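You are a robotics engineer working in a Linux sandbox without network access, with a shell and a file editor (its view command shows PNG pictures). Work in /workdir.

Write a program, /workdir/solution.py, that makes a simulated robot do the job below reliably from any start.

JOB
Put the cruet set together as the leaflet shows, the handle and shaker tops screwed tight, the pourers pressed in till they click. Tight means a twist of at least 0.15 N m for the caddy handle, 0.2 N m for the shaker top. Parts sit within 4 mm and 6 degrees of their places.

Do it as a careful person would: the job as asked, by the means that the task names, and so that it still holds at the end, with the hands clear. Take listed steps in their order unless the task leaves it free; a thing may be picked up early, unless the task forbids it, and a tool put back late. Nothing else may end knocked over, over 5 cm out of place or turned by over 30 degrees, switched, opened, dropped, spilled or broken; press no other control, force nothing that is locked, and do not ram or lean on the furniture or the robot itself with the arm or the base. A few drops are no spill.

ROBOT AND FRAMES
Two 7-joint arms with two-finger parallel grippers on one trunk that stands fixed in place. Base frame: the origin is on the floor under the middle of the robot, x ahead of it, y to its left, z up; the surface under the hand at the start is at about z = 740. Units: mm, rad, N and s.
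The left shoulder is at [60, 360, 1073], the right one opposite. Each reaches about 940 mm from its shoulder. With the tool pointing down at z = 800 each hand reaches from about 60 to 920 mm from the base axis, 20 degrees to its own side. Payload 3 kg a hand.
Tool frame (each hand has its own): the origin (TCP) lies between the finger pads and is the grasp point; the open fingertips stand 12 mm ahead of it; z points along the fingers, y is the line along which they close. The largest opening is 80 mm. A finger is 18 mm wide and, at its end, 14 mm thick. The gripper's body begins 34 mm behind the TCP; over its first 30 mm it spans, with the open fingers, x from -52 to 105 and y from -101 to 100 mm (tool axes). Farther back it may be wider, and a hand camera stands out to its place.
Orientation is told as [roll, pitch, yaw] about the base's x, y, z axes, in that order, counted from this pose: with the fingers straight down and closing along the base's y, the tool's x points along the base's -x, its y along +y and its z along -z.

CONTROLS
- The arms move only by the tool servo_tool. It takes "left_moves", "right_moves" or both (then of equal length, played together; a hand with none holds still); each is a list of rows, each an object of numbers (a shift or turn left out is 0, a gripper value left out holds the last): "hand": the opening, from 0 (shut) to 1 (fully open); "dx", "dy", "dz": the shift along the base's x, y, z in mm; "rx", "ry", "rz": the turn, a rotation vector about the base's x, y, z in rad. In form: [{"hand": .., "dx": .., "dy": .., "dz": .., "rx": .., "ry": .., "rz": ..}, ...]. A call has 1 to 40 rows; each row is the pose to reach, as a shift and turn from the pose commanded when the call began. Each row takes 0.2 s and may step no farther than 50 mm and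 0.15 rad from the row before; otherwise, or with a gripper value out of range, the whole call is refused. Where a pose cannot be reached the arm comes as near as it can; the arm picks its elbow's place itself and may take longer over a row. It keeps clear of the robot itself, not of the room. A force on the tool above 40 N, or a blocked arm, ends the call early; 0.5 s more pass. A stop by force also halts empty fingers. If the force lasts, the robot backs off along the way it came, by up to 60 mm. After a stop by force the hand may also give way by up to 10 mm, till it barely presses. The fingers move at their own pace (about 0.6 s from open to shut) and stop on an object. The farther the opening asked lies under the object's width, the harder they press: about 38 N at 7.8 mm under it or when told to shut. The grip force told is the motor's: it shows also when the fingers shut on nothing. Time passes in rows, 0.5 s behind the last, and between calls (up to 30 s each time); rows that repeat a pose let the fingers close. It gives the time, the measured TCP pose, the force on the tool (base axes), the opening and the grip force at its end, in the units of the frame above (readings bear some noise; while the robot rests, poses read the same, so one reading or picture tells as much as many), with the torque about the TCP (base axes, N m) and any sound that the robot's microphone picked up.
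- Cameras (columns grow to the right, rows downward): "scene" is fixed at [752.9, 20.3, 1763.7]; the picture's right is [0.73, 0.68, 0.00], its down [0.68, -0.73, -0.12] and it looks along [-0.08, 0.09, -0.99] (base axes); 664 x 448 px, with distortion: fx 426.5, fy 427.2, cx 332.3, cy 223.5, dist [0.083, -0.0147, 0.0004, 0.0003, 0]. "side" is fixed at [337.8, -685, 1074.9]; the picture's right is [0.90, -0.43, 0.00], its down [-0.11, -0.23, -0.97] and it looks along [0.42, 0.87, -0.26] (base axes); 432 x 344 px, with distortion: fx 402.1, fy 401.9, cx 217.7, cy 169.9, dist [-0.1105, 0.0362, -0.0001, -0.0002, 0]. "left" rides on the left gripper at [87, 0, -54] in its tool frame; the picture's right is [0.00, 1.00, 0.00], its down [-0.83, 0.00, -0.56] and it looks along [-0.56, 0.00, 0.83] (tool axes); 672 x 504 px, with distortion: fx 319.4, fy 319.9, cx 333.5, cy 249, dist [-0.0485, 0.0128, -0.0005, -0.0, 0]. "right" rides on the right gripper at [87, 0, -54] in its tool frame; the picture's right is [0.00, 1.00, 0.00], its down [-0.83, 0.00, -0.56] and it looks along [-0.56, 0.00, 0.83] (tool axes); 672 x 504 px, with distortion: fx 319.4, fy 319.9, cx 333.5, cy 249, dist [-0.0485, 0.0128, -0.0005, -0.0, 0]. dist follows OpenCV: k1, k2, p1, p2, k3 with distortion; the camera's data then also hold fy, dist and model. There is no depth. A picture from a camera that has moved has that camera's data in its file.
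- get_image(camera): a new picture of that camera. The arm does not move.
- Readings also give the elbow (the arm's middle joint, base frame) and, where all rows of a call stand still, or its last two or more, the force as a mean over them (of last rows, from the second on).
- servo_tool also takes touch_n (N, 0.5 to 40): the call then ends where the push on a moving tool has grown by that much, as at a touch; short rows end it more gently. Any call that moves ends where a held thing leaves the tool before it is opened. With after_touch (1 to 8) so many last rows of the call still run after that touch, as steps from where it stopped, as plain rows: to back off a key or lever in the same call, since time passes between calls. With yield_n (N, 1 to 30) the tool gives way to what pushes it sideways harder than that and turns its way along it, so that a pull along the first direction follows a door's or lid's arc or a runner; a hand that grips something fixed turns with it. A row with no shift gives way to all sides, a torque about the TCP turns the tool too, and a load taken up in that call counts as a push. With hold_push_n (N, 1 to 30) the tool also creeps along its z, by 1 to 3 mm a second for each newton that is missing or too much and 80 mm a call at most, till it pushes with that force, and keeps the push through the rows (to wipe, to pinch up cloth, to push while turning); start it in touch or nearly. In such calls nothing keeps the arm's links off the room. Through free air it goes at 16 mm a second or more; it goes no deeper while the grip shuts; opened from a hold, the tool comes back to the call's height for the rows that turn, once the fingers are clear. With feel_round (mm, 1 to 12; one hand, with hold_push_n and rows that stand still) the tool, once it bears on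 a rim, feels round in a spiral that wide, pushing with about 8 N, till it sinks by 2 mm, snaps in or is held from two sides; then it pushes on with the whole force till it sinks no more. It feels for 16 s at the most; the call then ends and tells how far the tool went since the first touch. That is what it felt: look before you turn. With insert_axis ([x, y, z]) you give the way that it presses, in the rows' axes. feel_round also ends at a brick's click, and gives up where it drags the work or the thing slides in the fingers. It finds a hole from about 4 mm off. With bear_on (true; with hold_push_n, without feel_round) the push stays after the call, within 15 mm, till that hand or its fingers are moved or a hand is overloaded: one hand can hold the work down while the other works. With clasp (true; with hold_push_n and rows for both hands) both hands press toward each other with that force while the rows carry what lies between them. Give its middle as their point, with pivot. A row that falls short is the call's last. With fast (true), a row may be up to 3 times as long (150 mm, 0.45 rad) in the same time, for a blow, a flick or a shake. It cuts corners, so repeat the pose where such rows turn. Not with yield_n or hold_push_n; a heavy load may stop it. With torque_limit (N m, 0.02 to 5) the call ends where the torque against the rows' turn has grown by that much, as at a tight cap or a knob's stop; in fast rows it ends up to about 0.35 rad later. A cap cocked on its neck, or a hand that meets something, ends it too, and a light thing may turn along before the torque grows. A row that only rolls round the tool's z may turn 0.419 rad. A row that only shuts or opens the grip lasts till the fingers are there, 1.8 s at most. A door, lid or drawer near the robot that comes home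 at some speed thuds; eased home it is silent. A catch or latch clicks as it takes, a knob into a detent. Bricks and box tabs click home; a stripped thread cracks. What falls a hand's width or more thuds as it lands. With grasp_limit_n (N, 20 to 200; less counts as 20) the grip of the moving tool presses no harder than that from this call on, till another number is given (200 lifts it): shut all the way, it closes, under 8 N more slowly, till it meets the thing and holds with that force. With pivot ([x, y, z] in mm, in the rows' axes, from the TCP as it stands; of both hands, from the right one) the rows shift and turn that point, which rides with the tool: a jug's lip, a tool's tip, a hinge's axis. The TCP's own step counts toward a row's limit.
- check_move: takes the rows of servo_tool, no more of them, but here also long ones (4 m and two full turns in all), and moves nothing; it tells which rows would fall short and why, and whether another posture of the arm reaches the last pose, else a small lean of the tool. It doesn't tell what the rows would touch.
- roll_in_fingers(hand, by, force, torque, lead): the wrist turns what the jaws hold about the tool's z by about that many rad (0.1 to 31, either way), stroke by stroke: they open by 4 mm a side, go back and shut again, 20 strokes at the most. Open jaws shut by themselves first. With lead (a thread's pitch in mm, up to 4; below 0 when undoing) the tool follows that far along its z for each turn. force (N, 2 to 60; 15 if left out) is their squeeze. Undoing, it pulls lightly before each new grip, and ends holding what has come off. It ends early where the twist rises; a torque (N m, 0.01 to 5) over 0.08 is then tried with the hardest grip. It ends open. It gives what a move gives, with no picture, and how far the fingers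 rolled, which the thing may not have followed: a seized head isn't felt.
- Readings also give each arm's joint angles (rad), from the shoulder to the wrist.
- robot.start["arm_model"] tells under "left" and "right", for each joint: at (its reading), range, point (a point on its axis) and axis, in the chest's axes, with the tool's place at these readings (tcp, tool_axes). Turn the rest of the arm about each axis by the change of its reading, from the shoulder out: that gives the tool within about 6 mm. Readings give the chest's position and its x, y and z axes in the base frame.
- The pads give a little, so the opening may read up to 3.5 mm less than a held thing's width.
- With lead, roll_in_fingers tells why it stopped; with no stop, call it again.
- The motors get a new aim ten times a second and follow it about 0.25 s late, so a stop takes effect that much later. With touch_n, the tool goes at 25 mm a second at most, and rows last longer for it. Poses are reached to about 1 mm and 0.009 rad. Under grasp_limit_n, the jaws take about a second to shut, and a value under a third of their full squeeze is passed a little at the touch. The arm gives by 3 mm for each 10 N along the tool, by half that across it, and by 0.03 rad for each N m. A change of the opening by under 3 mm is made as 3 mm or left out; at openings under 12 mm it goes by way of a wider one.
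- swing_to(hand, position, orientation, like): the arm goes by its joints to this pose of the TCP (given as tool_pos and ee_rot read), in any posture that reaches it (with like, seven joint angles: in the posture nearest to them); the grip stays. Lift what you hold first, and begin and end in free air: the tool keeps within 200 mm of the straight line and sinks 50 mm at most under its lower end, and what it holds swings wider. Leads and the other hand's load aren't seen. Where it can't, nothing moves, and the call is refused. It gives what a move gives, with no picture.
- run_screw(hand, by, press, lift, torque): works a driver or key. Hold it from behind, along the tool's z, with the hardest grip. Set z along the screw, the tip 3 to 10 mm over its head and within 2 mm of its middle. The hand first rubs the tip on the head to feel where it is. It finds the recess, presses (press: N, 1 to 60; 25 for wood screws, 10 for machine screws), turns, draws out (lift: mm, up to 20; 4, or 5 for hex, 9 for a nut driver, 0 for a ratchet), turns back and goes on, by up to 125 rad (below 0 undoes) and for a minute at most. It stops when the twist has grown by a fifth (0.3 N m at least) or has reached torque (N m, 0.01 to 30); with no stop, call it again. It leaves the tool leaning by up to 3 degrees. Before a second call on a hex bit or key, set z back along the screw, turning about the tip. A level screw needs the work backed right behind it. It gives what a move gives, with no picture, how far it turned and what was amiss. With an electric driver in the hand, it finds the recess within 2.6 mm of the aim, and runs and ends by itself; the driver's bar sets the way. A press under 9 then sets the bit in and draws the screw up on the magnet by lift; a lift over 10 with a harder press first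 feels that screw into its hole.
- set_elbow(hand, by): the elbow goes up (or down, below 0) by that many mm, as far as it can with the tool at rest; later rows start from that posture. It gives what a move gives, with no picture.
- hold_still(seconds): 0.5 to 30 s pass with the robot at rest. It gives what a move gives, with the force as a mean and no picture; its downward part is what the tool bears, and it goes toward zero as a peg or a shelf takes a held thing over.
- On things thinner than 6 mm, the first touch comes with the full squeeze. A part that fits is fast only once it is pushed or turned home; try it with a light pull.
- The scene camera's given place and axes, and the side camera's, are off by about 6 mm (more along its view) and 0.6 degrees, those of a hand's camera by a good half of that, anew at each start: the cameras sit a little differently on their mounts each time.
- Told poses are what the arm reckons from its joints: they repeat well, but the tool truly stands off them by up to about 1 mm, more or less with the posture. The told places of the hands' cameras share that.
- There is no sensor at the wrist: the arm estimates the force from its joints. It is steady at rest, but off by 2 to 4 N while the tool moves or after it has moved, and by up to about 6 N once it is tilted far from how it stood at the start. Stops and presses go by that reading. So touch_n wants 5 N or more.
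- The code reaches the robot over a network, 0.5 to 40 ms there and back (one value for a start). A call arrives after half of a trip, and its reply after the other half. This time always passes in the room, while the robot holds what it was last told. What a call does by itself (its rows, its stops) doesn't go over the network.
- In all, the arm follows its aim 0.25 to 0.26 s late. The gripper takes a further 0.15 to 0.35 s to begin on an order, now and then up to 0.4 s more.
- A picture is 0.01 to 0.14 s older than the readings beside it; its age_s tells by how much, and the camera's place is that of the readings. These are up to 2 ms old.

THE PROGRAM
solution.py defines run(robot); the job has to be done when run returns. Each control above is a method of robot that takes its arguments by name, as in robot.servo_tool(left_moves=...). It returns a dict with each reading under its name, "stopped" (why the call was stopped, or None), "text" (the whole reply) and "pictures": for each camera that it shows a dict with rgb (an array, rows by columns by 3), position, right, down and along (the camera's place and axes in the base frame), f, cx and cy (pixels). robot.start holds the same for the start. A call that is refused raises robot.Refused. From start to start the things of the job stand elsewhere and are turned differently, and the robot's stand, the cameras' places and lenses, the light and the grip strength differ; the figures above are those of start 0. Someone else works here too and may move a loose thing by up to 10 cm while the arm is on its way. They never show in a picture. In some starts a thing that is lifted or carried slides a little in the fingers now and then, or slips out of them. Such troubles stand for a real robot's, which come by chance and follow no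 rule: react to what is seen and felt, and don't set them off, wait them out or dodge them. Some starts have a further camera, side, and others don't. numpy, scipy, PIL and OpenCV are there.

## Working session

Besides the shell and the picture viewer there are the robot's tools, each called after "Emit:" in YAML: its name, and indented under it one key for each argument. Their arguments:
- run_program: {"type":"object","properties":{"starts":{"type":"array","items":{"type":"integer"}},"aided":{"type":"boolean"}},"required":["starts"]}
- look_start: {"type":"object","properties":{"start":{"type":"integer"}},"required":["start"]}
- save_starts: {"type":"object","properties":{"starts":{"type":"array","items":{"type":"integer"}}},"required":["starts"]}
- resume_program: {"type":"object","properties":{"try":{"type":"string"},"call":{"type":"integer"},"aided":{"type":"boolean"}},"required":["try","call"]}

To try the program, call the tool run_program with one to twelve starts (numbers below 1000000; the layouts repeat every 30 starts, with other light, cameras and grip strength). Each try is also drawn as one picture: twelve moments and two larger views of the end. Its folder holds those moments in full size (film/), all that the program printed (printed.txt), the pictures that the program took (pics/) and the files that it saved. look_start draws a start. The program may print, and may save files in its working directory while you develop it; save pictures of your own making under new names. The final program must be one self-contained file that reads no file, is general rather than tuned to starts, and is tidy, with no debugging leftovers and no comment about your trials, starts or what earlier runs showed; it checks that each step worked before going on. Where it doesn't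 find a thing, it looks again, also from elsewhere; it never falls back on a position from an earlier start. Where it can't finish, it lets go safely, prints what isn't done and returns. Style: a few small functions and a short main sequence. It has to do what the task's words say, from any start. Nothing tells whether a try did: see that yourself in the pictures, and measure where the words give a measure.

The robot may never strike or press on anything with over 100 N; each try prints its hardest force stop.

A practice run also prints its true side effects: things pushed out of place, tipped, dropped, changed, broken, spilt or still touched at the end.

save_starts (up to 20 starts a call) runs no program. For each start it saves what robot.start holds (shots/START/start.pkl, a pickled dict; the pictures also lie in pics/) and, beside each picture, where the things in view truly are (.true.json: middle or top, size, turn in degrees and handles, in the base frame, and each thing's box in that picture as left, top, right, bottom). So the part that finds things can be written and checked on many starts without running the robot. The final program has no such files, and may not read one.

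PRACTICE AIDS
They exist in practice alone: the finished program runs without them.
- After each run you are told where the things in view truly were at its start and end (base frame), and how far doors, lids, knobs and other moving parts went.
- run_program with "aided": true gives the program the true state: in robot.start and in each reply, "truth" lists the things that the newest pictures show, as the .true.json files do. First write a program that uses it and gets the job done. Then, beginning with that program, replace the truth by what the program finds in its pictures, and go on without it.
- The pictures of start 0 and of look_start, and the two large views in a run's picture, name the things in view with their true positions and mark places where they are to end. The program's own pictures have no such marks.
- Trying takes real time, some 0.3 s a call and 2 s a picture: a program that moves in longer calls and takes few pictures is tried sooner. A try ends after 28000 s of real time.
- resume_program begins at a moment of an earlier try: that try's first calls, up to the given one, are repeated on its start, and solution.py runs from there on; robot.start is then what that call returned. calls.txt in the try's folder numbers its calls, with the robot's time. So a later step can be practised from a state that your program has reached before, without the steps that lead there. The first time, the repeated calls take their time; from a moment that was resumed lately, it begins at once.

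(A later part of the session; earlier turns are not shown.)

Emit:
run_program:
  starts: [9,12,16,17,18,19,20,21,22,23,24,25]
  aided: true

```text
start 9: the program ran to its end; ended at 1429 s after 886 calls; force stops 0; side effects: none; picture: runs/023_start9/film.png
truly, at the start (base frame, mm): caddy base middle [657.0, 97.0, 774.0], turned 156.0 degrees; gallery plate middle [659.0, 357.0, 759.0], turned -87.0 degrees; oil bottle middle [767.0, -137.0, 806.0], turned 86.0 degrees; vinegar bottle middle [760.0, -236.0, 806.0], turned 86.0 degrees; shaker jar middle [692.0, -131.0, 790.0], turned 86.0 degrees; shaker jar middle [685.0, -231.0, 790.0], turned 86.0 degrees; caddy handle middle [771.0, 256.0, 804.0], turned 93.0 degrees; pourer middle [764.0, 408.0, 775.0], turned 93.0 degrees; pourer middle [768.0, 333.0, 775.0], turned 93.0 degrees; shaker top middle [621.0, -126.0, 754.0], turned 86.0 degrees; shaker top middle [614.0, -226.0, 754.0], turned 86.0 degrees; grey bottle tray middle [691.0, -181.0, 747.0], turned -94.0 degrees; tea towel middle [840.0, -449.0, 763.0], its own corners [[973.0, -362.0, 762.0], [956.0, -446.0, 741.0], [743.0, -486.0, 741.0], [863.0, -422.0, 785.0]], 24% lying open
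truly, at the end (base frame, mm): caddy base middle [438.0, 102.0, 774.0], turned 143.0 degrees; gallery plate middle [437.0, 103.0, 794.0], turned -37.0 degrees; oil bottle middle [431.0, 157.0, 817.0], turned 155.0 degrees; vinegar bottle middle [444.0, 47.0, 817.0], turned 40.0 degrees; shaker jar middle [492.0, 111.0, 801.0], turned -3.0 degrees; shaker jar middle [382.0, 96.0, 801.0], turned -124.0 degrees; caddy handle middle [438.0, 102.0, 857.0], turned 110.0 degrees; pourer middle [444.0, 47.0, 892.0], turned 62.0 degrees; pourer middle [431.0, 157.0, 892.0], turned 85.0 degrees; shaker top middle [492.0, 111.0, 844.0], turned 177.0 degrees; shaker top middle [382.0, 96.0, 844.0], turned 58.0 degrees; grey caddy tray middle [685.0, 334.0, 750.0], turned -87.0 degrees
The cruet set is assembled.

start 12: the program ran to its end; ended at 1398 s after 881 calls; force stops 1, the hardest at 42 N; side effects: none; picture: runs/023_start12/film.png
truly, at the start (base frame, mm): caddy base middle [720.0, 114.0, 774.0], turned -54.0 degrees; gallery plate middle [710.0, 390.0, 759.0], turned -90.0 degrees; oil bottle middle [813.0, -80.0, 806.0], turned 90.0 degrees; vinegar bottle middle [814.0, -180.0, 806.0], turned 90.0 degrees; shaker jar middle [738.0, -80.0, 790.0], turned 90.0 degrees; shaker jar middle [739.0, -180.0, 790.0], turned 90.0 degrees; caddy handle middle [817.0, 283.0, 804.0], turned 90.0 degrees; pourer middle [818.0, 435.0, 775.0], turned 90.0 degrees; pourer middle [818.0, 360.0, 775.0], turned 90.0 degrees; shaker top middle [667.0, -81.0, 754.0], turned 90.0 degrees; shaker top middle [668.0, -181.0, 754.0], turned 90.0 degrees; grey bottle tray middle [740.0, -130.0, 747.0], turned -90.0 degrees; grey caddy tray middle [735.0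, 365.0, 750.0], turned -90.0 degrees; tea towel middle [890.0, -399.0, 763.0], its own corners [[1023.0, -312.0, 762.0], [1006.0, -396.0, 741.0], [793.0, -436.0, 741.0], [913.0, -372.0, 785.0]], 24% lying open
truly, at the end (base frame, mm): caddy base middle [495.0, 144.0, 774.0], turned -35.0 degrees; gallery plate middle [495.0, 143.0, 794.0], turned -35.0 degrees; oil bottle middle [486.0, 197.0, 817.0], turned 56.0 degrees; vinegar bottle middle [505.0, 88.0, 817.0], turned 45.0 degrees; shaker jar middle [549.0, 153.0, 801.0], turned 51.0 degrees; shaker jar middle [440.0, 134.0, 801.0], turned -106.0 degrees; caddy handle middle [495.0, 144.0, 857.0], turned 124.0 degrees; pourer middle [505.0, 88.0, 892.0], turned 56.0 degrees; pourer middle [486.0, 197.0, 892.0], turned 20.0 degrees; shaker top middle [549.0, 153.0, 844.0], turned -129.0 degrees; shaker top middle [440.0, 134.0, 844.0], turned 69.0 degrees
The cruet set is assembled.

start 16: the program ran to its end; ended at 1194 s after 770 calls; force stops 0; side effects: none; picture: runs/023_start16/film.png
truly, at the start (base frame, mm): caddy base middle [664.0, 19.0, 774.0], turned -165.0 degrees; gallery plate middle [703.0, 298.0, 759.0], turned -81.0 degrees; oil bottle middle [819.0, -157.0, 806.0], turned 93.0 degrees; vinegar bottle middle [825.0, -257.0, 806.0], turned 93.0 degrees; shaker jar middle [744.0, -161.0, 790.0], turned 93.0 degrees; shaker jar middle [750.0, -261.0, 790.0], turned 93.0 degrees; caddy handle middle [826.0, 210.0, 804.0], turned 99.0 degrees; pourer middle [802.0, 360.0, 775.0], turned 99.0 degrees; pourer middle [815.0, 286.0, 775.0], turned 99.0 degrees; shaker top middle [673.0, -165.0, 754.0], turned 93.0 degrees; shaker top middle [679.0, -265.0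, 754.0], turned 93.0 degrees; grey caddy tray middle [732.0, 278.0, 750.0], turned -81.0 degrees; grey bottle tray middle [749.0, -211.0, 747.0], turned -87.0 degrees
truly, at the end (base frame, mm): caddy base middle [494.0, 54.0, 774.0], turned -129.0 degrees; gallery plate middle [494.0, 54.0, 794.0], turned -39.0 degrees; oil bottle middle [819.0, -157.0, 806.0], turned 93.0 degrees; vinegar bottle middle [825.0, -257.0, 806.0], turned 93.0 degrees; shaker jar middle [744.0, -161.0, 790.0], turned 93.0 degrees; shaker jar middle [750.0, -261.0, 790.0], turned 93.0 degrees; caddy handle middle [490.0, 323.0, 753.0], turned -9.0 degrees; pourer middle [802.0, 360.0, 775.0], turned 99.0 degrees; pourer middle [815.0, 286.0, 775.0], turned 99.0 degrees; shaker top middle [673.0, -165.0, 754.0], turned 93.0 degrees; shaker top middle [679.0, -265.0, 754.0], turned 93.0 degrees
Trouble: the handle slipped in the fingers
Trouble: the left hand fell short
Trouble: the left hand fell short
Trouble: the left hand fell short
Trouble: the left hand fell short
Trouble: the left hand fell short
Trouble: the left hand fell short
Trouble: the left hand fell short
Trouble: the left hand fell short
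Trouble: the left hand fell short
Trouble: the left hand fell short
Trouble: the left hand fell short
Not done: handle, first jar, second jar, top of the first jar, top of the second jar, oil bottle, vinegar bottle, pourer of the oil bottle, pourer of the vinegar bottle

start 17: the program ran to its end; ended at 2291 s after 1553 calls; force stops 0; side effects: none; picture: runs/023_start17/film.png
truly, at the start (base frame, mm): caddy base middle [628.0, 55.0, 774.0], turned 5.0 degrees; gallery plate middle [660.0, 340.0, 759.0], turned -90.0 degrees; oil bottle middle [759.0, -136.0, 806.0], turned 88.0 degrees; vinegar bottle middle [755.0, -236.0, 806.0], turned 88.0 degrees; shaker jar middle [684.0, -133.0, 790.0], turned 88.0 degrees; shaker jar middle [680.0, -233.0, 790.0], turned 88.0 degrees; caddy handle middle [767.0, 233.0, 804.0], turned 90.0 degrees; pourer middle [768.0, 385.0, 775.0], turned 90.0 degrees; pourer middle [768.0, 310.0, 775.0], turned 90.0 degrees; shaker top middle [613.0, -130.0, 754.0], turned 88.0 degrees; shaker top middle [609.0, -230.0, 754.0], turned 88.0 degrees; grey bottle tray middle [684.0, -183.0, 747.0], turned -92.0 degrees; grey caddy tray middle [685.0, 315.0, 750.0], turned -90.0 degrees; cruet leaflet middle [926.0, -3.0, 873.0], turned -91.0 degrees
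truly, at the end (base frame, mm): caddy base middle [442.0, 88.0, 774.0], turned -52.0 degrees; gallery plate middle [441.0, 88.0, 794.0], turned -53.0 degrees; oil bottle middle [759.0, -136.0, 806.0], turned 88.0 degrees; vinegar bottle middle [755.0, -236.0, 806.0], turned 88.0 degrees; shaker jar middle [496.0, 81.0, 801.0], turned 54.0 degrees; shaker jar middle [386.0, 95.0, 801.0], turned -69.0 degrees; caddy handle middle [442.0, 88.0, 857.0], turned 101.0 degrees; pourer middle [768.0, 385.0, 775.0], turned 90.0 degrees; pourer middle [768.0, 310.0, 775.0], turned 90.0 degrees; shaker top middle [419.0, -137.0, 749.0], turned -34.0 degrees; shaker top middle [609.0, -230.0, 754.0], turned 88.0 degrees; grey caddy tray middle [685.0, 316.0, 750.0], turned -90.0 degrees
Trouble: the gallery plate slipped in the fingers
Trouble: the first jar slipped in the fingers
Trouble: the top of the first jar does not go into its place
Trouble: the top of the first jar does not go into its place
Trouble: the top of the first jar does not go into its place
Trouble: the top of the first jar does not go into its place
Trouble: the top of the first jar does not go into its place
Trouble: the top of the first jar does not go into its place
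Trouble: the top of the first jar does not go into its place
Trouble: the top of the first jar does not go into its place
Trouble: the top of the first jar does not go into its place
Trouble: the top of the first jar does not go into its place
Not done: top of the first jar, top of the second jar, oil bottle, vinegar bottle, pourer of the oil bottle, pourer of the vinegar bottle

start 18: the program ran to its end; ended at 1598 s after 1005 calls; force stops 0; side effects: none; picture: runs/023_start18/film.png
truly, at the start (base frame, mm): caddy base middle [611.0, 157.0, 774.0], turned -65.0 degrees; gallery plate middle [609.0, 439.0, 759.0], turned -102.0 degrees; oil bottle middle [720.0, -59.0, 806.0], turned 92.0 degrees; vinegar bottle middle [723.0, -159.0, 806.0], turned 92.0 degrees; shaker jar middle [645.0, -62.0, 790.0], turned 92.0 degrees; shaker jar middle [648.0, -162.0, 790.0], turned 92.0 degrees; caddy handle middle [692.0, 313.0, 804.0], turned 78.0 degrees; pourer middle [724.0, 461.0, 775.0], turned 78.0 degrees; pourer middle [709.0, 388.0, 775.0], turned 78.0 degrees; shaker top middle [574.0, -65.0, 754.0], turned 92.0 degrees; shaker top middle [577.0, -165.0, 754.0], turned 92.0 degrees; grey bottle tray middle [648.0, -112.0, 747.0], turned -88.0 degrees; grey caddy tray middle [629.0, 410.0, 750.0], turned -102.0 degrees; tea towel middle [790.0, -399.0, 763.0], its own corners [[923.0, -312.0, 762.0], [906.0, -396.0, 741.0], [693.0, -436.0, 741.0], [813.0, -372.0, 785.0]], 24% lying open
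truly, at the end (base frame, mm): caddy base middle [402.0, 169.0, 774.0], turned -44.0 degrees; gallery plate middle [402.0, 168.0, 794.0], turned -44.0 degrees; oil bottle middle [401.0, 223.0, 817.0], turned 115.0 degrees; vinegar bottle middle [404.0, 113.0, 817.0], turned -23.0 degrees; shaker jar middle [457.0, 170.0, 801.0], turned 36.0 degrees; shaker jar middle [346.0, 168.0, 801.0], turned -130.0 degrees; caddy handle middle [402.0, 169.0, 857.0], turned 82.0 degrees; pourer middle [404.0, 113.0, 892.0], turned 44.0 degrees; pourer middle [401.0, 223.0, 892.0], turned 20.0 degrees; shaker top middle [457.0, 170.0, 844.0], turned -123.0 degrees; shaker top middle [346.0, 168.0, 844.0], turned 50.0 degrees; grey caddy tray middle [628.0, 410.0, 750.0], turned -102.0 degrees
Trouble: the top of the first jar slipped in the fingers
Trouble: the oil bottle slipped in the fingers
The cruet set is assembled.

start 19: the program ran to its end; ended at 1995 s after 1118 calls; force stops 0; side effects: none; picture: runs/023_start19/film.png
truly, at the start (base frame, mm): caddy base middle [734.0, 44.0, 774.0], turned 76.0 degrees; gallery plate middle [707.0, 343.0, 759.0], turned -97.0 degrees; oil bottle middle [812.0, -182.0, 806.0], turned 96.0 degrees; vinegar bottle middle [823.0, -281.0, 806.0], turned 96.0 degrees; shaker jar middle [738.0, -190.0, 790.0], turned 96.0 degrees; shaker jar middle [749.0, -289.0, 790.0], turned 96.0 degrees; caddy handle middle [801.0, 224.0, 804.0], turned 83.0 degrees; pourer middle [820.0, 375.0, 775.0], turned 83.0 degrees; pourer middle [811.0, 301.0, 775.0], turned 83.0 degrees; shaker top middle [667.0, -198.0, 754.0], turned 96.0 degrees; shaker top middle [678.0, -297.0, 754.0], turned 96.0 degrees; grey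 bottle tray middle [745.0, -240.0, 747.0], turned -84.0 degrees; grey caddy tray middle [729.0, 315.0, 750.0], turned -97.0 degrees
truly, at the end (base frame, mm): caddy base middle [487.0, 61.0, 774.0], turned 54.0 degrees; gallery plate middle [486.0, 61.0, 794.0], turned -35.0 degrees; oil bottle middle [477.0, 115.0, 817.0], turned 170.0 degrees; vinegar bottle middle [495.0, 7.0, 817.0], turned 157.0 degrees; shaker jar middle [540.0, 71.0, 801.0], turned 74.0 degrees; shaker jar middle [432.0, 53.0, 801.0], turned -124.0 degrees; caddy handle middle [487.0, 61.0, 857.0], turned 109.0 degrees; pourer middle [830.0, 352.0, 757.0], turned 118.0 degrees; pourer middle [477.0, 115.0, 892.0], turned 23.0 degrees; shaker top middle [540.0, 71.0, 844.0], turned -110.0 degrees; shaker top middle [432.0, 53.0, 844.0], turned 58.0 degrees
Trouble: the base slipped in the fingers
Trouble: the vinegar bottle slipped in the fingers
Trouble: the pourer of the vinegar bottle slipped in the fingers
Trouble: the left hand met something
Trouble: the left hand met something
Trouble: the left hand met something
Trouble: the left hand met something
Trouble: the left hand met something
Trouble: the left hand met something
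Trouble: the left hand met something
Trouble: the left hand met something
Trouble: the left hand met something
Not done: pourer of the vinegar bottle

start 20: the program ran to its end; ended at 2462 s after 1055 calls; force stops 0; side effects: none; picture: runs/023_start20/film.png
truly, at the start (base frame, mm): caddy base middle [669.0, 89.0, 774.0], turned 167.0 degrees; gallery plate middle [703.0, 374.0, 759.0], turned -85.0 degrees; oil bottle middle [808.0, -105.0, 806.0], turned 90.0 degrees; vinegar bottle middle [808.0, -205.0, 806.0], turned 90.0 degrees; shaker jar middle [733.0, -105.0, 790.0], turned 90.0 degrees; shaker jar middle [733.0, -205.0, 790.0], turned 90.0 degrees; caddy handle middle [819.0, 277.0, 804.0], turned 95.0 degrees; pourer middle [807.0, 428.0, 775.0], turned 95.0 degrees; pourer middle [813.0, 353.0, 775.0], turned 95.0 degrees; shaker top middle [662.0, -105.0, 754.0], turned 90.0 degrees; shaker top middle [662.0, -205.0, 754.0], turned 90.0 degrees; grey caddy tray middle [730.0, 351.0, 750.0], turned -85.0 degrees
truly, at the end (base frame, mm): caddy base middle [491.0, 127.0, 774.0], turned 143.0 degrees; gallery plate middle [492.0, 126.0, 794.0], turned -37.0 degrees; oil bottle middle [483.0, 181.0, 817.0], turned 159.0 degrees; vinegar bottle middle [499.0, 71.0, 817.0], turned 44.0 degrees; shaker jar middle [547.0, 134.0, 801.0], turned 46.0 degrees; shaker jar middle [437.0, 119.0, 801.0], turned -149.0 degrees; caddy handle middle [491.0, 127.0, 857.0], turned 136.0 degrees; pourer middle [807.0, 428.0, 775.0], turned 95.0 degrees; pourer middle [531.0, 190.0, 784.0], turned 83.0 degrees; shaker top middle [547.0, 134.0, 844.0], turned -153.0 degrees; shaker top middle [437.0, 119.0, 844.0], turned 35.0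 degrees
Trouble: the base is not where it was
Trouble: the first jar slipped in the fingers
Trouble: the pourer of the oil bottle slipped in the fingers
Trouble: the pourer of the oil bottle is not to be seen
Trouble: the pourer of the oil bottle is not to be seen
Trouble: the pourer of the oil bottle is not to be seen
Trouble: the pourer of the oil bottle is not to be seen
Trouble: the pourer of the oil bottle is not to be seen
Trouble: the pourer of the oil bottle is not to be seen
Trouble: the pourer of the oil bottle is not to be seen
Trouble: the pourer of the oil bottle is not to be seen
Trouble: the pourer of the oil bottle is not to be seen
Not done: pourer of the oil bottle, pourer of the vinegar bottle

start 21: the program ran to its end; ended at 2138 s after 833 calls; force stops 0; side effects: cruet top on the floor; picture: runs/023_start21/film.png
truly, at the start (base frame, mm): caddy base middle [756.0, 79.0, 774.0], turned -78.0 degrees; gallery plate middle [698.0, 354.0, 759.0], turned -86.0 degrees; oil bottle middle [801.0, -111.0, 806.0], turned 91.0 degrees; vinegar bottle middle [804.0, -211.0, 806.0], turned 91.0 degrees; shaker jar middle [726.0, -113.0, 790.0], turned 91.0 degrees; shaker jar middle [729.0, -213.0, 790.0], turned 91.0 degrees; caddy handle middle [812.0, 254.0, 804.0], turned 94.0 degrees; pourer middle [803.0, 406.0, 775.0], turned 94.0 degrees; pourer middle [808.0, 331.0, 775.0], turned 94.0 degrees; shaker top middle [655.0, -115.0, 754.0], turned 91.0 degrees; shaker top middle [658.0, -215.0, 754.0], turned 91.0 degrees; grey caddy tray middle [725.0, 331.0, 750.0], turned -86.0 degrees; grey bottle tray middle [729.0, -163.0, 747.0], turned -89.0 degrees
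truly, at the end (base frame, mm): caddy base middle [482.0, 107.0, 774.0], turned -55.0 degrees; gallery plate middle [482.0, 107.0, 794.0], turned -54.0 degrees; oil bottle middle [801.0, -111.0, 806.0], turned 91.0 degrees; vinegar bottle middle [804.0, -211.0, 806.0], turned 91.0 degrees; shaker jar middle [536.0, 99.0, 801.0], turned 30.0 degrees; shaker jar middle [428.0, 117.0, 801.0], turned -67.0 degrees; caddy handle middle [482.0, 107.0, 857.0], turned 113.0 degrees; pourer middle [803.0, 406.0, 775.0], turned 94.0 degrees; pourer middle [808.0, 331.0, 775.0], turned 94.0 degrees; shaker top middle [536.0, 99.0, 844.0], turned -149.0 degrees; shaker top middle [-1822.0, 1456.0, 19.0], turned -41.0 degrees
Trouble: the top of the second jar slipped in the fingers
Trouble: the top of the second jar is not to be seen
Trouble: the top of the second jar is not where it was
Trouble: the top of the second jar is not where it was
Trouble: the top of the second jar is not where it was
Trouble: the right hand met something
Trouble: the top of the second jar is not where it was
Trouble: the top of the second jar is not to be seen
Trouble: the top of the second jar is not to be seen
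Trouble: the top of the second jar is not to be seen
Trouble: the top of the second jar is not to be seen
Trouble: the top of the second jar is not where it was
Not done: top of the second jar, oil bottle, vinegar bottle, pourer of the oil bottle, pourer of the vinegar bottle

start 22: the program ran to its end; ended at 708 s after 394 calls; force stops 0; side effects: none; picture: runs/023_start22/film.png
truly, at the start (base frame, mm): caddy base middle [707.0, -26.0, 774.0], turned -140.0 degrees; gallery plate middle [662.0, 282.0, 759.0], turned -87.0 degrees; oil bottle middle [763.0, -234.0, 806.0], turned 95.0 degrees; vinegar bottle middle [772.0, -334.0, 806.0], turned 95.0 degrees; shaker jar middle [688.0, -241.0, 790.0], turned 95.0 degrees; shaker jar middle [698.0, -341.0, 790.0], turned 95.0 degrees; caddy handle middle [774.0, 180.0, 804.0], turned 93.0 degrees; pourer middle [767.0, 332.0, 775.0], turned 93.0 degrees; pourer middle [771.0, 257.0, 775.0], turned 93.0 degrees; shaker top middle [618.0, -248.0, 754.0], turned 95.0 degrees; shaker top middle [627.0, -348.0, 754.0], turned 95.0 degrees; grey bottle tray middle [695.0, -291.0, 747.0], turned -85.0 degrees; grey caddy tray middle [688.0, 258.0, 750.0], turned -87.0 degrees; tea towel middle [840.0, -549.0, 763.0], its own corners [[973.0, -462.0, 762.0], [956.0, -546.0, 741.0], [743.0, -586.0, 741.0], [864.0, -522.0, 785.0]], 24% lying open; cruet leaflet middle [950.0, 35.0, 873.0], turned -93.0 degrees
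truly, at the end (base frame, mm): caddy base middle [437.0, 4.0, 774.0], turned -130.0 degrees; gallery plate middle [440.0, 4.0, 798.0], turned -51.0 degrees; oil bottle middle [763.0, -234.0, 806.0], turned 95.0 degrees; vinegar bottle middle [772.0, -334.0, 806.0], turned 95.0 degrees; shaker jar middle [688.0, -241.0, 790.0], turned 95.0 degrees; shaker jar middle [698.0, -341.0, 790.0], turned 95.0 degrees; caddy handle middle [533.0, 21.0, 768.0], turned -10.0 degrees; pourer middle [767.0, 332.0, 775.0], turned 93.0 degrees; pourer middle [771.0, 257.0, 775.0], turned 93.0 degrees; shaker top middle [618.0, -248.0, 754.0], turned 95.0 degrees; shaker top middle [627.0, -348.0, 754.0], turned 95.0 degrees; grey bottle tray middle [695.0, -291.0, 747.0], turned -85.0 degrees
Trouble: the handle slipped in the fingers
Trouble: the handle is not where it was
Trouble: the handle is not where it was
Trouble: the handle is not where it was
Trouble: the handle is not where it was
Trouble: the handle is not where it was
Trouble: the handle is not where it was
Trouble: the handle is not where it was
Trouble: the handle is not where it was
Trouble: the handle is not where it was
Trouble: the handle is not where it was
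Trouble: the handle is not where it was
Not done: handle, first jar, second jar, top of the first jar, top of the second jar, oil bottle, vinegar bottle, pourer of the oil bottle, pourer of the vinegar bottle

start 23: the program ran to its end; ended at 1520 s after 951 calls; force stops 0; side effects: none; picture: runs/023_start23/film.png
truly, at the start (base frame, mm): caddy base middle [625.0, 72.0, 774.0], turned -152.0 degrees; gallery plate middle [659.0, 340.0, 759.0], turned -92.0 degrees; oil bottle middle [752.0, -170.0, 806.0], turned 90.0 degrees; vinegar bottle middle [753.0, -270.0, 806.0], turned 90.0 degrees; shaker jar middle [677.0, -170.0, 790.0], turned 90.0 degrees; shaker jar middle [678.0, -270.0, 790.0], turned 90.0 degrees; caddy handle middle [763.0, 229.0, 804.0], turned 88.0 degrees; pourer middle [769.0, 381.0, 775.0], turned 88.0 degrees; pourer middle [766.0, 306.0, 775.0], turned 88.0 degrees; shaker top middle [606.0, -171.0, 754.0], turned 90.0 degrees; shaker top middle [607.0, -271.0, 754.0], turned 90.0 degrees; grey caddy tray middle [683.0, 314.0, 750.0], turned -92.0 degrees; grey bottle tray middle [680.0, -220.0, 747.0], turned -90.0 degrees; cruet leaflet middle [942.0, 62.0, 873.0], turned -86.0 degrees
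truly, at the end (base frame, mm): caddy base middle [431.0, 66.0, 774.0], turned -130.0 degrees; gallery plate middle [431.0, 66.0, 794.0], turned -41.0 degrees; oil bottle middle [427.0, 120.0, 817.0], turned 148.0 degrees; vinegar bottle middle [436.0, 11.0, 817.0], turned 33.0 degrees; shaker jar middle [487.0, 71.0, 801.0], turned 30.0 degrees; shaker jar middle [376.0, 63.0, 801.0], turned -131.0 degrees; caddy handle middle [431.0, 66.0, 857.0], turned 108.0 degrees; pourer middle [436.0, 11.0, 892.0], turned 53.0 degrees; pourer middle [427.0, 120.0, 892.0], turned 31.0 degrees; shaker top middle [487.0, 71.0, 844.0], turned 139.0 degrees; shaker top middle [376.0, 63.0, 844.0], turned 49.0 degrees; grey caddy tray middle [683.0, 314.0, 750.0], turned -92.0 degrees
Trouble: the gallery plate slipped in the fingers
Trouble: the top of the first jar slipped in the fingers
The cruet set is assembled.

start 24: the program ran to its end; ended at 1409 s after 903 calls; force stops 0; side effects: none; picture: runs/023_start24/film.png
truly, at the start (base frame, mm): caddy base middle [673.0, -58.0, 774.0], turned 103.0 degrees; gallery plate middle [710.0, 190.0, 759.0], turned -90.0 degrees; oil bottle middle [821.0, -279.0, 806.0], turned 82.0 degrees; vinegar bottle middle [808.0, -378.0, 806.0], turned 82.0 degrees; shaker jar middle [747.0, -269.0, 790.0], turned 82.0 degrees; shaker jar middle [734.0, -368.0, 790.0], turned 82.0 degrees; caddy handle middle [817.0, 83.0, 804.0], turned 90.0 degrees; pourer middle [818.0, 235.0, 775.0], turned 90.0 degrees; pourer middle [818.0, 160.0, 775.0], turned 90.0 degrees; shaker top middle [677.0, -259.0, 754.0], turned 82.0 degrees; shaker top middle [663.0, -358.0, 754.0], turned 82.0 degrees; grey bottle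 tray middle [742.0, -318.0, 747.0], turned -98.0 degrees; grey caddy tray middle [735.0, 165.0, 750.0], turned -90.0 degrees
truly, at the end (base frame, mm): caddy base middle [490.0, -44.0, 774.0], turned 128.0 degrees; gallery plate middle [489.0, -44.0, 794.0], turned -52.0 degrees; oil bottle middle [497.0, 10.0, 817.0], turned 125.0 degrees; vinegar bottle middle [483.0, -99.0, 817.0], turned 11.0 degrees; shaker jar middle [544.0, -50.0, 801.0], turned 24.0 degrees; shaker jar middle [435.0, -36.0, 801.0], turned -162.0 degrees; caddy handle middle [490.0, -44.0, 857.0], turned 148.0 degrees; pourer middle [483.0, -99.0, 892.0], turned 122.0 degrees; pourer middle [497.0, 10.0, 892.0], turned 99.0 degrees; shaker top middle [544.0, -50.0, 844.0], turned -167.0 degrees; shaker top middle [435.0, -36.0, 844.0], turned 22.0 degrees
The cruet set is assembled.

start 25: the program ran to its end; ended at 1388 s after 882 calls; force stops 0; side effects: none; picture: runs/023_start25/film.png
truly, at the start (base frame, mm): caddy base middle [642.0, 63.0, 774.0], turned -69.0 degrees; gallery plate middle [651.0, 357.0, 759.0], turned -82.0 degrees; oil bottle middle [773.0, -130.0, 806.0], turned 92.0 degrees; vinegar bottle middle [776.0, -230.0, 806.0], turned 92.0 degrees; shaker jar middle [698.0, -132.0, 790.0], turned 92.0 degrees; shaker jar middle [701.0, -232.0, 790.0], turned 92.0 degrees; caddy handle middle [772.0, 266.0, 804.0], turned 98.0 degrees; pourer middle [751.0, 417.0, 775.0], turned 98.0 degrees; pourer middle [762.0, 343.0, 775.0], turned 98.0 degrees; shaker top middle [627.0, -134.0, 754.0], turned 92.0 degrees; shaker top middle [630.0, -234.0, 754.0], turned 92.0 degrees; grey caddy tray middle [679.0, 336.0, 750.0], turned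 -82.0 degrees; grey bottle tray middle [702.0, -182.0, 747.0], turned -88.0 degrees
truly, at the end (base frame, mm): caddy base middle [455.0, 103.0, 774.0], turned -42.0 degrees; gallery plate middle [455.0, 103.0, 794.0], turned -42.0 degrees; oil bottle middle [452.0, 158.0, 817.0], turned 149.0 degrees; vinegar bottle middle [457.0, 47.0, 817.0], turned 34.0 degrees; shaker jar middle [510.0, 107.0, 801.0], turned 27.0 degrees; shaker jar middle [400.0, 100.0, 801.0], turned -127.0 degrees; caddy handle middle [455.0, 103.0, 857.0], turned 126.0 degrees; pourer middle [457.0, 47.0, 892.0], turned 64.0 degrees; pourer middle [452.0, 158.0, 892.0], turned 87.0 degrees; shaker top middle [510.0, 107.0, 844.0], turned -154.0 degrees; shaker top middle [400.0, 100.0, 844.0], turned 55.0 degrees; grey caddy tray middle [679.0, 336.0, 750.0], turned -82.0 degrees
The cruet set is assembled.
```

```bash
cd /workdir; grep -v "pic \|search" runs/023_start16/log.txt | sed -n '/DROP/,$p' | cut -c1-330 | head -42
```

```text
DROP handle [654.9  128.8  876.    -0.    -0.05   0.63]
TROUBLE the handle slipped in the fingers
===== handle 245.3
 caddy 0.81 [493.98  53.67 789.89] [  0.13  -0.48 -39.19]
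   seat handle 0.04 [-0.72 -0.56  7.05] [  0.     0.   -39.19] False False
     T gallery plate err [-0.02 -0.33  0.  ] true [494.0, 54.0, 794.0] yaw -39.0 tilt 0
     T handle err [-28.77 -23.67  93.6 ] true [684.0, 152.0, 760.0] yaw 132.0 tilt 91
 sighted handle 130 0.6 [640.82 112.11 759.53] [ 0.75  0.66 -0.01]
     T handle err [ 1.07 -0.87 -0.88] true [684.0, 152.0, 760.0] yaw 132.0 tilt 91
   measure handle 0.62 [640.23 112.62 759.13] [-0.58  0.5  -0.4 ] [-0.98  1.1   0.12]
     T handle err [ 0.38 -0.29 -2.8 ] true [684.0, 152.0, 760.0] yaw 132.0 tilt 91
   measure handle 0.55 [639.67 112.66 761.14] [-0.56  0.04  2.02] [ 1.01 -0.99 -0.09]
     T handle err [-0.1  -0.29  0.67] true [684.0, 152.0, 760.0] yaw 132.0 tilt 91
   stop 274.1 [719.9  182.9  766.6    0.01   0.     0.72] [0.2 0.8 2.6] stopped in row 5 (left hand): the force on the tool changed by as much as was asked; the commanded pose now lies on the row's line, as far along as the tool got []
   measure handle 0.55 [639.43 112.91 761.67] [-0.24  0.25  0.53] [-0.44 -0.12 -0.07]
     T handle err [-0.3  -0.1   0.99] true [684.0, 152.0, 760.0] yaw 132.0 tilt 91
 grasp handle 276.2 [718.7  182.6  767.6   -0.    -0.01   0.72] 27.7 42.0
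 carry handle 276.2 [790 790 790 790 790 790 790 790 790 790 790 790] [491.81 330.4    0.     0.    -0.01   1.4 ]
   stop 300.4 [492.2  330.4  762.4   -0.    -0.01   1.4 ] [-1.1  2.3  0.2] stopped in row 17 (left hand): the force on the tool changed by as much as was asked; the commanded pose now lies on the row's line, as far along as the tool got []
 sighted handle 70 0.6 [470.11 226.1  751.37] [ 0.19  0.98 -0.  ]
     T handle err [ 0.45 -1.   -1.71] true [481.0, 285.0, 753.0] yaw 171.0 tilt 87
   measure handle 0.6 [471.57 225.53 749.74] [ 1.46 -0.58 -1.64] [-1.56  0.27  1.36]
     T handle err [ 0.53 -1.34 -4.98] true [481.0, 285.0, 753.0] yaw 171.0 tilt 87
   measure handle 0.6 [470.74 225.92 748.97] [-0.83  0.39 -0.77] [ 3.56 -0.59  0.28]
     T handle err [-0.58 -0.91 -2.03] true [481.0, 285.0, 753.0] yaw 171.0 tilt 87
   measure handle 0.6 [470.68 225.83 748.6 ] [-0.06 -0.09 -0.37] [ 1.57 -0.38  0.04]
     T handle err [-0.7  -1.07 -0.75] true [481.0, 285.0, 753.0] yaw 171.0 tilt 87
 grasp handle 329.1 [488.1  330.7  757.8    0.     0.7    1.38] 28.0 42.9
 carry handle 329.1 [788 813 836 855 868 875 875] [483.21 282.     0.     0.04  -0.81   1.37]
   miss [484.9  298.3  875.7    0.03  -0.31   1.36] [484.03 290.12 874.55   0.04  -0.55   1.37] ['left_joint angles: [2.866, -0.063, -2.669, 2.58, -0.597, 0.625, 2.075]', 'left hand out of reach, approached as far as the arm can: row 1 (row 1: joint 1, 7 at its end (1 is at the shoulder); short by 3.0 mm and 0.052 rad)']
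   miss [484.7  298.6  876.4    0.03  -0.31   1.36] [484.03 290.12 874.55   0.04  -0.55   1.37] ['left_joint angles: [2.864, -0.059, -2.667, 2.58, -0.593, 0.627, 2.072]', 'left hand out of reach, approached as far as the arm can: row 1 (row 1: joint 1, 7 at its end (1 is at the shoulder); short by 4.0 mm and 0.122 rad)']
TROUBLE the left hand fell short
 carry handle 339.9 [868] [487.63 304.73   0.     0.03  -0.31   1.36]
===== handle 344.3
 caddy 0.8 [493.85  53.78 789.92] [  0.08  -0.57 -39.17]
   seat handle 0.03 [ 0.17 -0.35  6.86] [  0.     0.   -39.17] False False
     T gallery plate err [-0.15 -0.22  0.  ] true [494.0, 54.0, 794.0] yaw -39.0 tilt 0
     T handle err [ -5.5  -43.6   80.02] true [489.0, 328.0, 753.0] yaw 172.0 tilt 87
 sighted handle 130 0.59 [479.27 269.26 751.8 ] [0.17 0.98 0.  ]
     T handle err [ 0.51 -0.63 -1.13] true [489.0, 328.0, 753.0] yaw 172.0 tilt 87
   measure handle 0.62 [479.5  268.93 750.96] [ 0.23 -0.33 -0.84] [-0.61  0.12  1.18]
     T handle err [-0.46 -0.77 -2.61] true [489.0, 328.0, 753.0] yaw 172.0 tilt 87
```

```bash
cd /workdir; grep -v "pic \|search" runs/023_start17/log.txt | sed -n '/DROP first/,$p' | cut -c1-180 | head -130
```

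```text
DROP first jar [563.9  -23.1  843.7    0.    -0.     0.34]
TROUBLE the first jar slipped in the fingers
===== first jar 593.9
 caddy 0.75 [440.83  88.   790.49] [  0.06  -0.67 -52.85]
   seat first jar -0.03 [-0.51 -1.17  0.  ] [  0.     0.   -52.86] False False
     T gallery plate err [-0.17  0.    0.  ] true [441.0, 88.0, 794.0] yaw -53.0 tilt 0
     T first jar err [30.66 11.47 77.5 ] true [533.0, -34.0, 759.0] yaw 110.0 tilt 90
 sighted top of the first jar 6 0.73 [ 613.4  -130.85  745.  ] [0. 0. 1.]
 sighted first jar 130 0.44 [575.72 -18.89 758.88] [-0.94 -0.34  0.01]
     T first jar err [ 0.42 -0.23  0.15] true [533.0, -34.0, 759.0] yaw 110.0 tilt 90
   measure first jar 0.49 [576.38 -18.97 757.75] [ 0.67 -0.08 -1.13] [-0.22  0.5  -0.28]
     T first jar err [ 1.01 -0.11 -0.55] true [533.0, -34.0, 759.0] yaw 110.0 tilt 90
   measure first jar 0.63 [576.91 -18.71 757.01] [ 0.52  0.26 -0.74] [ 0.72 -0.05  0.46]
     T first jar err [ 1.66 -0.19 -1.52] true [533.0, -34.0, 759.0] yaw 110.0 tilt 90
   stop 630.8 [515.1  -40.5  762.7    0.02  -0.     0.35] [-1.   0.5 -0.3] stopped in row 7 (right hand): the force on the tool changed by as much as was asked; the commanded pose 
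   measure first jar 0.74 [576.38 -18.89 759.05] [-0.52 -0.18  2.04] [-0.47 -0.63 -0.04]
     T first jar err [ 1.12 -0.34  0.19] true [533.0, -34.0, 759.0] yaw 110.0 tilt 90
 grasp first jar 633.5 [514.5  -42.2  764.2   -0.    -0.     0.35] 37.2 38.3
 carry first jar 633.5 [792 792 792 792 792 792 792 792] [ 430.1  -155.59    0.     -0.     -0.      2.12]
   stop 649.3 [ 430.4  -155.1   763.9    -0.     -0.      2.12] [-0.3 -0.6 -2.1] stopped in row 17 (right hand): the force on the tool changed by as much as was asked; the commande
 sighted first jar 70 0.5 [ 435.61 -165.55  760.63] [-0.51  0.86 -0.04]
     T first jar err [-6.34 11.12 -0.01] true [419.0, -138.0, 759.0] yaw -148.0 tilt 90
   measure first jar 0.28 [ 436.19 -165.04  758.74] [ 0.58  0.52 -1.89] [-2.18 -1.33  0.72]
     T first jar err [-6.18 11.24 -3.9 ] true [419.0, -138.0, 759.0] yaw -148.0 tilt 90
   measure first jar 0.44 [ 436.47 -164.85  757.81] [ 0.28  0.19 -0.93] [-0.86 -0.47  0.4 ]
     T first jar err [-6.14 11.21 -5.6 ] true [419.0, -138.0, 759.0] yaw -148.0 tilt 90
   measure first jar 0.48 [ 436.65 -164.76  757.66] [ 0.18  0.09 -0.15] [0.44 1.16 0.19]
     T first jar err [-6.17 11.25 -4.97] true [419.0, -138.0, 759.0] yaw -148.0 tilt 90
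 grasp first jar 683.3 [ 401.6  -108.6   763.6     0.01    0.71    2.11] 37.6 38.1
 carry first jar 683.3 [799 801 807 814 819 824 828 832 835 838 839 839 838 836 834] [ 413.12 -128.02    0.      0.04   -0.94   -1.05]
   stop 710.6 [ 413.8  -127.7   819.8     0.04   -0.94   -1.06] [ 1.3 -3.6 -1.6] stopped in row 13 (right hand): the force on the tool changed by as much as was asked; the commande
 sighted first jar 70 0.46 [ 421.94 -136.73  740.  ] [0. 0. 1.]
     T first jar err [1.94 0.27 0.  ] true [420.0, -137.0, 785.0] yaw 31.0 tilt 180
   measure first jar 0.55 [ 420.59 -137.26  740.  ] [-1.35 -0.53  0.  ] [0. 0. 0.]
     T first jar err [ 0.59 -0.26  0.  ] true [420.0, -137.0, 785.0] yaw 31.0 tilt 180
   measure first jar 0.43 [ 420.5  -137.12  740.  ] [-0.09  0.13  0.  ] [0. 0. 0.]
     T first jar err [ 0.5  -0.12  0.  ] true [420.0, -137.0, 785.0] yaw 31.0 tilt 180
   measure first jar 0.41 [ 420.45 -137.23  740.  ] [-0.05 -0.11  0.  ] [0. 0. 0.]
     T first jar err [ 0.45 -0.23  0.  ] true [420.0, -137.0, 785.0] yaw 31.0 tilt 180
 grasp first jar 739.4 [ 420.1  -137.8   814.7     0.      0.01   -0.  ] 37.6 37.7
 carry first jar 739.4 [843 843 843 843 843 843 884 889 889 889 884] [495.15  80.32   0.     0.     0.01   0.41]
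   measure first jar 0.41 [495.81  80.28 814.53] [-0.1  -0.13  0.18] [ 0.38 -0.3  -0.  ]
     T first jar err [ 0.58 -0.82  0.53] true [495.0, 81.0, 859.0] yaw 54.0 tilt 180
   slid [-0.1  -0.13  0.43]
   stop 769.2 [495.9   81.8  830.9    0.     0.02   0.41] [-1.  -1.9 -1. ] stopped in row 26 (right hand): the force on the tool changed by as much as was asked; the commanded pose
 set_down first jar 769.2 True [-0.04  0.89  0.63]
 caddy 0.69 [440.91  88.   790.34] [  0.33  -1.13 -52.82]
   seat first jar 0.3 [ 0.23 -0.05  0.  ] [  0.     0.   -52.83] True True
     T gallery plate err [-0.09  0.    0.  ] true [441.0, 88.0, 794.0] yaw -53.0 tilt 0
     T first jar err [ 0.77 -0.56  0.  ] true [495.0, 81.0, 801.0] yaw 54.0 tilt 180
===== second jar 778.8
 caddy 0.69 [440.88  88.11 790.76] [  0.25  -0.67 -52.79]
     T gallery plate err [-0.12  0.11  0.  ] true [441.0, 88.0, 794.0] yaw -53.0 tilt 0
     T second jar err [ 0.4  -0.39  0.  ] true [680.0, -233.0, 790.0] yaw 88.0 tilt 0
 sighted second jar 6 0.6 [ 681.85 -233.2   745.  ] [0. 0. 1.]
 sighted top of the second jar 6 0.82 [ 609.43 -230.44  745.  ] [0. 0. 1.]
 sighted vinegar bottle 6 0.69 [ 756.17 -236.76  745.  ] [0. 0. 1.]
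     T second jar err [ 1.85 -0.2   0.  ] true [680.0, -233.0, 790.0] yaw 88.0 tilt 0
   measure second jar 0.66 [ 680.72 -232.76  745.  ] [-1.13  0.44  0.  ] [0. 0. 0.]
     T second jar err [0.72 0.24 0.  ] true [680.0, -233.0, 790.0] yaw 88.0 tilt 0
   measure second jar 0.72 [ 680.65 -233.14  745.  ] [-0.08 -0.38  0.  ] [0. 0. 0.]
     T second jar err [ 0.65 -0.14  0.  ] true [680.0, -233.0, 790.0] yaw 88.0 tilt 0
   measure second jar 0.67 [ 680.86 -233.09  745.  ] [0.22 0.05 0.  ] [0. 0. 0.]
     T second jar err [ 0.86 -0.09  0.  ] true [680.0, -233.0, 790.0] yaw 88.0 tilt 0
 grasp second jar 804.1 [ 680.5  -232.9   820.      0.     -0.01    0.  ] 37.4 37.9
 carry second jar 804.1 [843 843 843 843 843 843 843 843 843 843 843 843 843 843 843 843 843 843 876 879 879 879] [386.57  95.74   0.     0.    -0.01   3.56]
   measure second jar 0.65 [386.45  95.89 806.18] [-0.24  0.38  0.43] [-0.07  0.54  0.  ]
     T second jar err [ 0.74 -0.21  0.18] true [386.0, 96.0, 851.0] yaw -69.0 tilt 0
   slid [-0.24  0.38  0.68]
   stop 852.1 [386.6   95.9  830.8    0.01  -0.     3.56] [-1.6 -1.3  0.2] stopped in row 25 (right hand): the force on the tool changed by as much as was asked; the commanded pose
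 set_down second jar 852.1 True [0.35 0.22 0.48]
 caddy 0.64 [440.79  88.06 790.62] [  0.25  -0.66 -52.79]
   seat second jar 0.68 [-0.38 -0.43  0.  ] [  0.     0.   -52.79] True True
     T gallery plate err [-0.21  0.06  0.  ] true [441.0, 88.0, 794.0] yaw -53.0 tilt 0
     T second jar err [-0.23  0.1   0.  ] true [386.0, 95.0, 801.0] yaw -69.0 tilt 0
===== top of the first jar 867.0
 caddy 0.63 [440.72  88.16 790.3 ] [  0.29  -1.14 -52.82]
   seat first jar 0.28 [ 0.36 -0.18  0.  ] [  0.     0.   -52.83] True True
     T first jar err [ 0.72 -0.53  0.  ] true [495.0, 81.0, 801.0] yaw 54.0 tilt 180
     T top of the first jar err [ 0.4  -0.85  0.  ] true [613.0, -130.0, 754.0] yaw 88.0 tilt 0
 sighted top of the first jar 6 0.77 [ 613.68 -130.5   745.  ] [0. 0. 1.]
 sighted top of the second jar 6 0.78 [ 609.4  -230.81  745.  ] [0. 0. 1.]
     T top of the first jar err [ 0.68 -0.5   0.  ] true [613.0, -130.0, 754.0] yaw 88.0 tilt 0
   measure top of the first jar 0.81 [ 613.34 -130.39  745.  ] [-0.34  0.1   0.  ] [0. 0. 0.]
     T top of the first jar err [ 0.34 -0.39  0.  ] true [613.0, -130.0, 754.0] yaw 88.0 tilt 0
   measure top of the first jar 0.76 [ 613.94 -130.37  745.  ] [0.61 0.03 0.  ] [0. 0. 0.]
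     T top of the first jar err [ 0.94 -0.37  0.  ] true [613.0, -130.0, 754.0] yaw 88.0 tilt 0
   measure top of the first jar 0.75 [ 614.12 -130.4   745.  ] [ 0.18 -0.04  0.  ] [0. 0. 0.]
     T top of the first jar err [ 1.12 -0.4   0.  ] true [613.0, -130.0, 754.0] yaw 88.0 tilt 0
 grasp top of the first jar 894.9 [ 613.7 -130.7  760.5   -0.    -0.     0. ] 37.2 37.3
 carry top of the first jar 894.9 [784 784 784 784 784 784 819 889 889 884 884 868] [495.33  80.3    0.     0.    -0.     0.42]
   measure top of the first jar 0.72 [495.79  80.33 853.27] [-0.14 -0.33  0.22] [ 0.16 -0.25  0.  ]
     T top of the first jar err [0.73 0.31 1.27] true [495.0, 80.0, 861.0] yaw 111.0 tilt 0
   slid [-0.14 -0.33  0.47]
   stop 921.4 [495.3   80.8  861.1    0.     0.     0.42] [ 1.  -0.2  0.4] stopped in row 5 (right hand): the force on the tool changed by as much as was asked; the commanded pose 
 set_down top of the first jar 921.4 True [-0.22  0.18  7.07]
   measure top of the first jar 0.72 [495.33  80.62 847.89] [-0.16 -0.12  0.12] [-0.02  0.02  0.  ]
     T top of the first jar err [ 0.33 -0.4   0.89] true [495.0, 81.0, 856.0] yaw 111.0 tilt 0
   slid [-0.16 -0.12  0.12]
   stop 926.8 [496.    81.6  860.8   -0.01   0.     0.42] [-0.3  0.7 -1.4] stopped in row 5 (right hand): the force on the tool changed by as much as was asked; the commanded pose 
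 set_down top of the first jar 926.8 True [0.39 0.78 6.9 ]
   measure top of the first jar 0.7 [495.6   81.27 848.84] [-0.11  0.03  0.05] [0.06 0.03 0.  ]
     T top of the first jar err [0.56 0.29 0.84] true [495.0, 81.0, 857.0] yaw 111.0 tilt 0
   slid [-0.11  0.03  0.05]
   stop 932.1 [495.7   80.1  861.6   -0.     0.01   0.41] [-1.3 -0.8 -1.1] stopped in row 5 (right hand): the force on the tool changed by as much as was asked; the commanded pose 
 set_down top of the first jar 932.1 True [-0.13 -0.71  7.74]
   measure top of the first jar 0.72 [495.65  79.67 848.59] [-0.04 -0.09  0.05] [-0.02 -0.13  0.  ]
     T top of the first jar err [ 0.66 -0.31  0.59] true [495.0, 80.0, 857.0] yaw 111.0 tilt 0
   slid [-0.04 -0.09  0.05]
   stop 937.5 [496.2   81.9  860.6   -0.     0.01   0.42] [-0.1 -0.6 -2.2] stopped in row 5 (right hand): the force on the tool changed by as much as was asked; the commanded pose 
 set_down top of the first jar 937.5 True [0.35 0.98 6.79]
   measure top of the first jar 0.69 [495.89  81.37 849.16] [-0.08  0.01  0.02] [ 0.01  0.18 -0.  ]
     T top of the first jar err [0.91 0.4  1.16] true [495.0, 81.0, 857.0] yaw 111.0 tilt 1
   slid [-0.08  0.01  0.27]
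   stop 943.0 [495.    80.8  861.5    0.    -0.     0.41] [ 0.2  0.2 -0.3] stopped in row 5 (right hand): the force on the tool changed by as much as was asked; the commanded pose 
 set_down top of the first jar 943.0 True [-0.84  0.    7.95]
   measure top of the first jar 0.74 [494.61  80.23 848.18] [-0.09 -0.06  0.07] [-0.04 -0.07  0.  ]
     T top of the first jar err [0.61 0.25 0.18] true [494.0, 80.0, 857.0] yaw 111.0 tilt 0
   slid [-0.09 -0.06 -0.18]
   stop 948.3 [496.8   80.4  861.5    0.    -0.     0.41] [ 0.7  1.3 -2.1] stopped in row 5 (right hand): the force on the tool changed by as much as was asked; the commanded pose 
 set_down top of the first jar 948.3 True [ 0.85 -0.42  7.78]
   measure top of the first jar 0.7 [496.63  80.34 849.02] [-0.04 -0.01 -0.01] [ 0.03  0.12 -0.  ]
     T top of the first jar err [0.61 0.28 1.02] true [496.0, 80.0, 857.0] yaw 111.0 tilt 0
   slid [-0.04 -0.01  0.24]
   stop 953.6 [496.4   81.6  860.6    0.     0.01   0.41] [-0.4 -0.8 -1.2] stopped in row 5 (right hand): the force on the tool changed by as much as was asked; the commanded pose 
 set_down top of the first jar 953.6 True [0.31 0.68 7.12]
   measure top of the first jar 0.7 [495.88  80.96 848.44] [-0.04  0.02  0.02] [-0.    0.03  0.  ]
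     T top of the first jar err [-0.06 -0.04  1.44] true [496.0, 81.0, 856.0] yaw 111.0 tilt 1
   slid [-0.04  0.02  0.02]
   stop 958.9 [495.1   80.1  861.5    0.    -0.     0.42] [ 0.4  0.5 -0.6] stopped in row 5 (right hand): the force on the tool changed by as much as was asked; the commanded pose 
```

```bash
cd /workdir; for f in runs/02[013]_start*/log.txt; do echo "$f: $(grep -B1 'slipped\|base is not' $f | grep -v '^--' | awk '/^DROP/{d=1;next} /TROUBLE/{if(!d)print $0; d=0; next} {d=0}' | tr '\n' ';')"; done | grep TROUBLE; grep -v "pic \|search" runs/023_start19/log.txt | sed -n '/DROP pourer/,$p' | cut -c1-200 | head -36
```

```text
runs/020_start1/log.txt: TROUBLE the base slipped in the fingers;
runs/021_start1/log.txt: TROUBLE the base slipped in the fingers;
runs/021_start10/log.txt: TROUBLE the first jar slipped in the fingers;TROUBLE the oil bottle slipped in the fingers;
runs/023_start20/log.txt: TROUBLE the base is not where it was;
DROP pourer of the vinegar bottle [783.3 314.  795.9  -0.    0.   -0.1]
TROUBLE the pourer of the vinegar bottle slipped in the fingers
===== pourer of the vinegar bottle 1512.3
 caddy 0.44 [485.28  61.17 789.98] [  0.03  -0.13 -35.49]
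   seat pourer of the vinegar bottle 0.09 [0.78 0.03 0.57] [  0.     0.   -35.49] False False
   seat vinegar bottle 0.53 [-0.09 -0.2   0.  ] [  0.     0.   -35.49] True True
     T vinegar bottle err [-0.7  -0.43  0.  ] true [495.0, 7.0, 817.0] yaw 157.0 tilt 0
     T pourer of the vinegar bottle err [-48.16 -38.53  49.2 ] true [832.0, 352.0, 757.0] yaw 115.0 tilt 89
 sighted pourer of the vinegar bottle 130 0.52 [808.52 337.08 755.  ] [0.85 0.53 0.02]
     T pourer of the vinegar bottle err [ 0.34 -0.2  -1.58] true [832.0, 352.0, 757.0] yaw 115.0 tilt 89
   measure pourer of the vinegar bottle 0.59 [808.   337.27 754.78] [-0.52  0.19 -0.22] [ 0.34 -0.56  0.46]
     T pourer of the vinegar bottle err [-0.31  0.18 -1.48] true [832.0, 352.0, 757.0] yaw 115.0 tilt 89
   measure pourer of the vinegar bottle 0.63 [807.41 337.02 756.9 ] [-0.59 -0.25  2.12] [-0.15  0.14 -0.93]
     T pourer of the vinegar bottle err [-0.66 -0.45  0.55] true [832.0, 352.0, 757.0] yaw 115.0 tilt 89
   stop 1562.5 [830.6  351.1  773.2   -0.    -0.01   0.55] [1.4 0.5 0.2] stopped in row 3 (left hand): the force on the tool changed by as much as was asked; the commanded pose now lies on the row's l
   miss [830.6  351.1  773.2   -0.    -0.01   0.55] [830.48 351.03 758.47  -0.    -0.01   0.55] ['left_joint angles: [0.03, 1.122, -0.028, 1.072, 0.028, 0.939, 0.548]']
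TROUBLE the left hand met something
===== pourer of the vinegar bottle 1565.4
 caddy 0.44 [485.15  61.1  790.09] [  0.03  -0.54 -35.45]
   seat pourer of the vinegar bottle 0.11 [ 0.1  -0.14  0.35] [  0.     0.   -35.45] False False
   seat vinegar bottle 0.53 [ 0.1  -0.33  0.  ] [  0.     0.   -35.45] True True
     T vinegar bottle err [-0.6  -0.62  0.  ] true [495.0, 7.0, 817.0] yaw 157.0 tilt 0
     T pourer of the vinegar bottle err [ 0.34 -0.45  0.55] true [831.0, 352.0, 757.0] yaw 116.0 tilt 89
 sighted pourer of the vinegar bottle 130 0.51 [807.29 336.84 755.31] [0.85 0.52 0.01]
     T pourer of the vinegar bottle err [ 0.16 -0.53 -1.41] true [831.0, 352.0, 757.0] yaw 116.0 tilt 89
   measure pourer of the vinegar bottle 0.6 [807.26 336.99 754.95] [-0.03  0.15 -0.37] [ 0.09 -0.21  0.2 ]
     T pourer of the vinegar bottle err [ 0.08 -0.3  -1.67] true [831.0, 352.0, 757.0] yaw 116.0 tilt 89
   measure pourer of the vinegar bottle 0.63 [807.02 336.81 756.4 ] [-0.24 -0.18  1.46] [ 0.23 -0.54 -0.22]
     T pourer of the vinegar bottle err [-0.11 -0.58  0.07] true [831.0, 352.0, 757.0] yaw 116.0 tilt 89
   stop 1615.9 [830.5  351.1  773.1    0.     0.     0.55] [ 0.6  1.3 -0.1] stopped in row 3 (left hand): the force on the tool changed by as much as was asked; the commanded pose now lies on the row'
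   miss [830.5  351.1  773.1    0.     0.     0.55] [830.04 350.9  758.6   -0.    -0.     0.55] ['left_joint angles: [0.113, 1.143, -0.171, 1.042, 0.185, 0.977, 0.485]']
TROUBLE the left hand met something
===== pourer of the vinegar bottle 1618.8
 caddy 0.43 [485.35  61.12 790.04] [ -0.08  -0.26 -35.49]
   seat pourer of the vinegar bottle 0.1 [ 0.38 -0.02  0.9 ] [  0.     0.   -35.49] False False
   seat vinegar bottle 0.53 [-0.05 -0.35  0.  ] [  0.     0.   -35.49] True True
```

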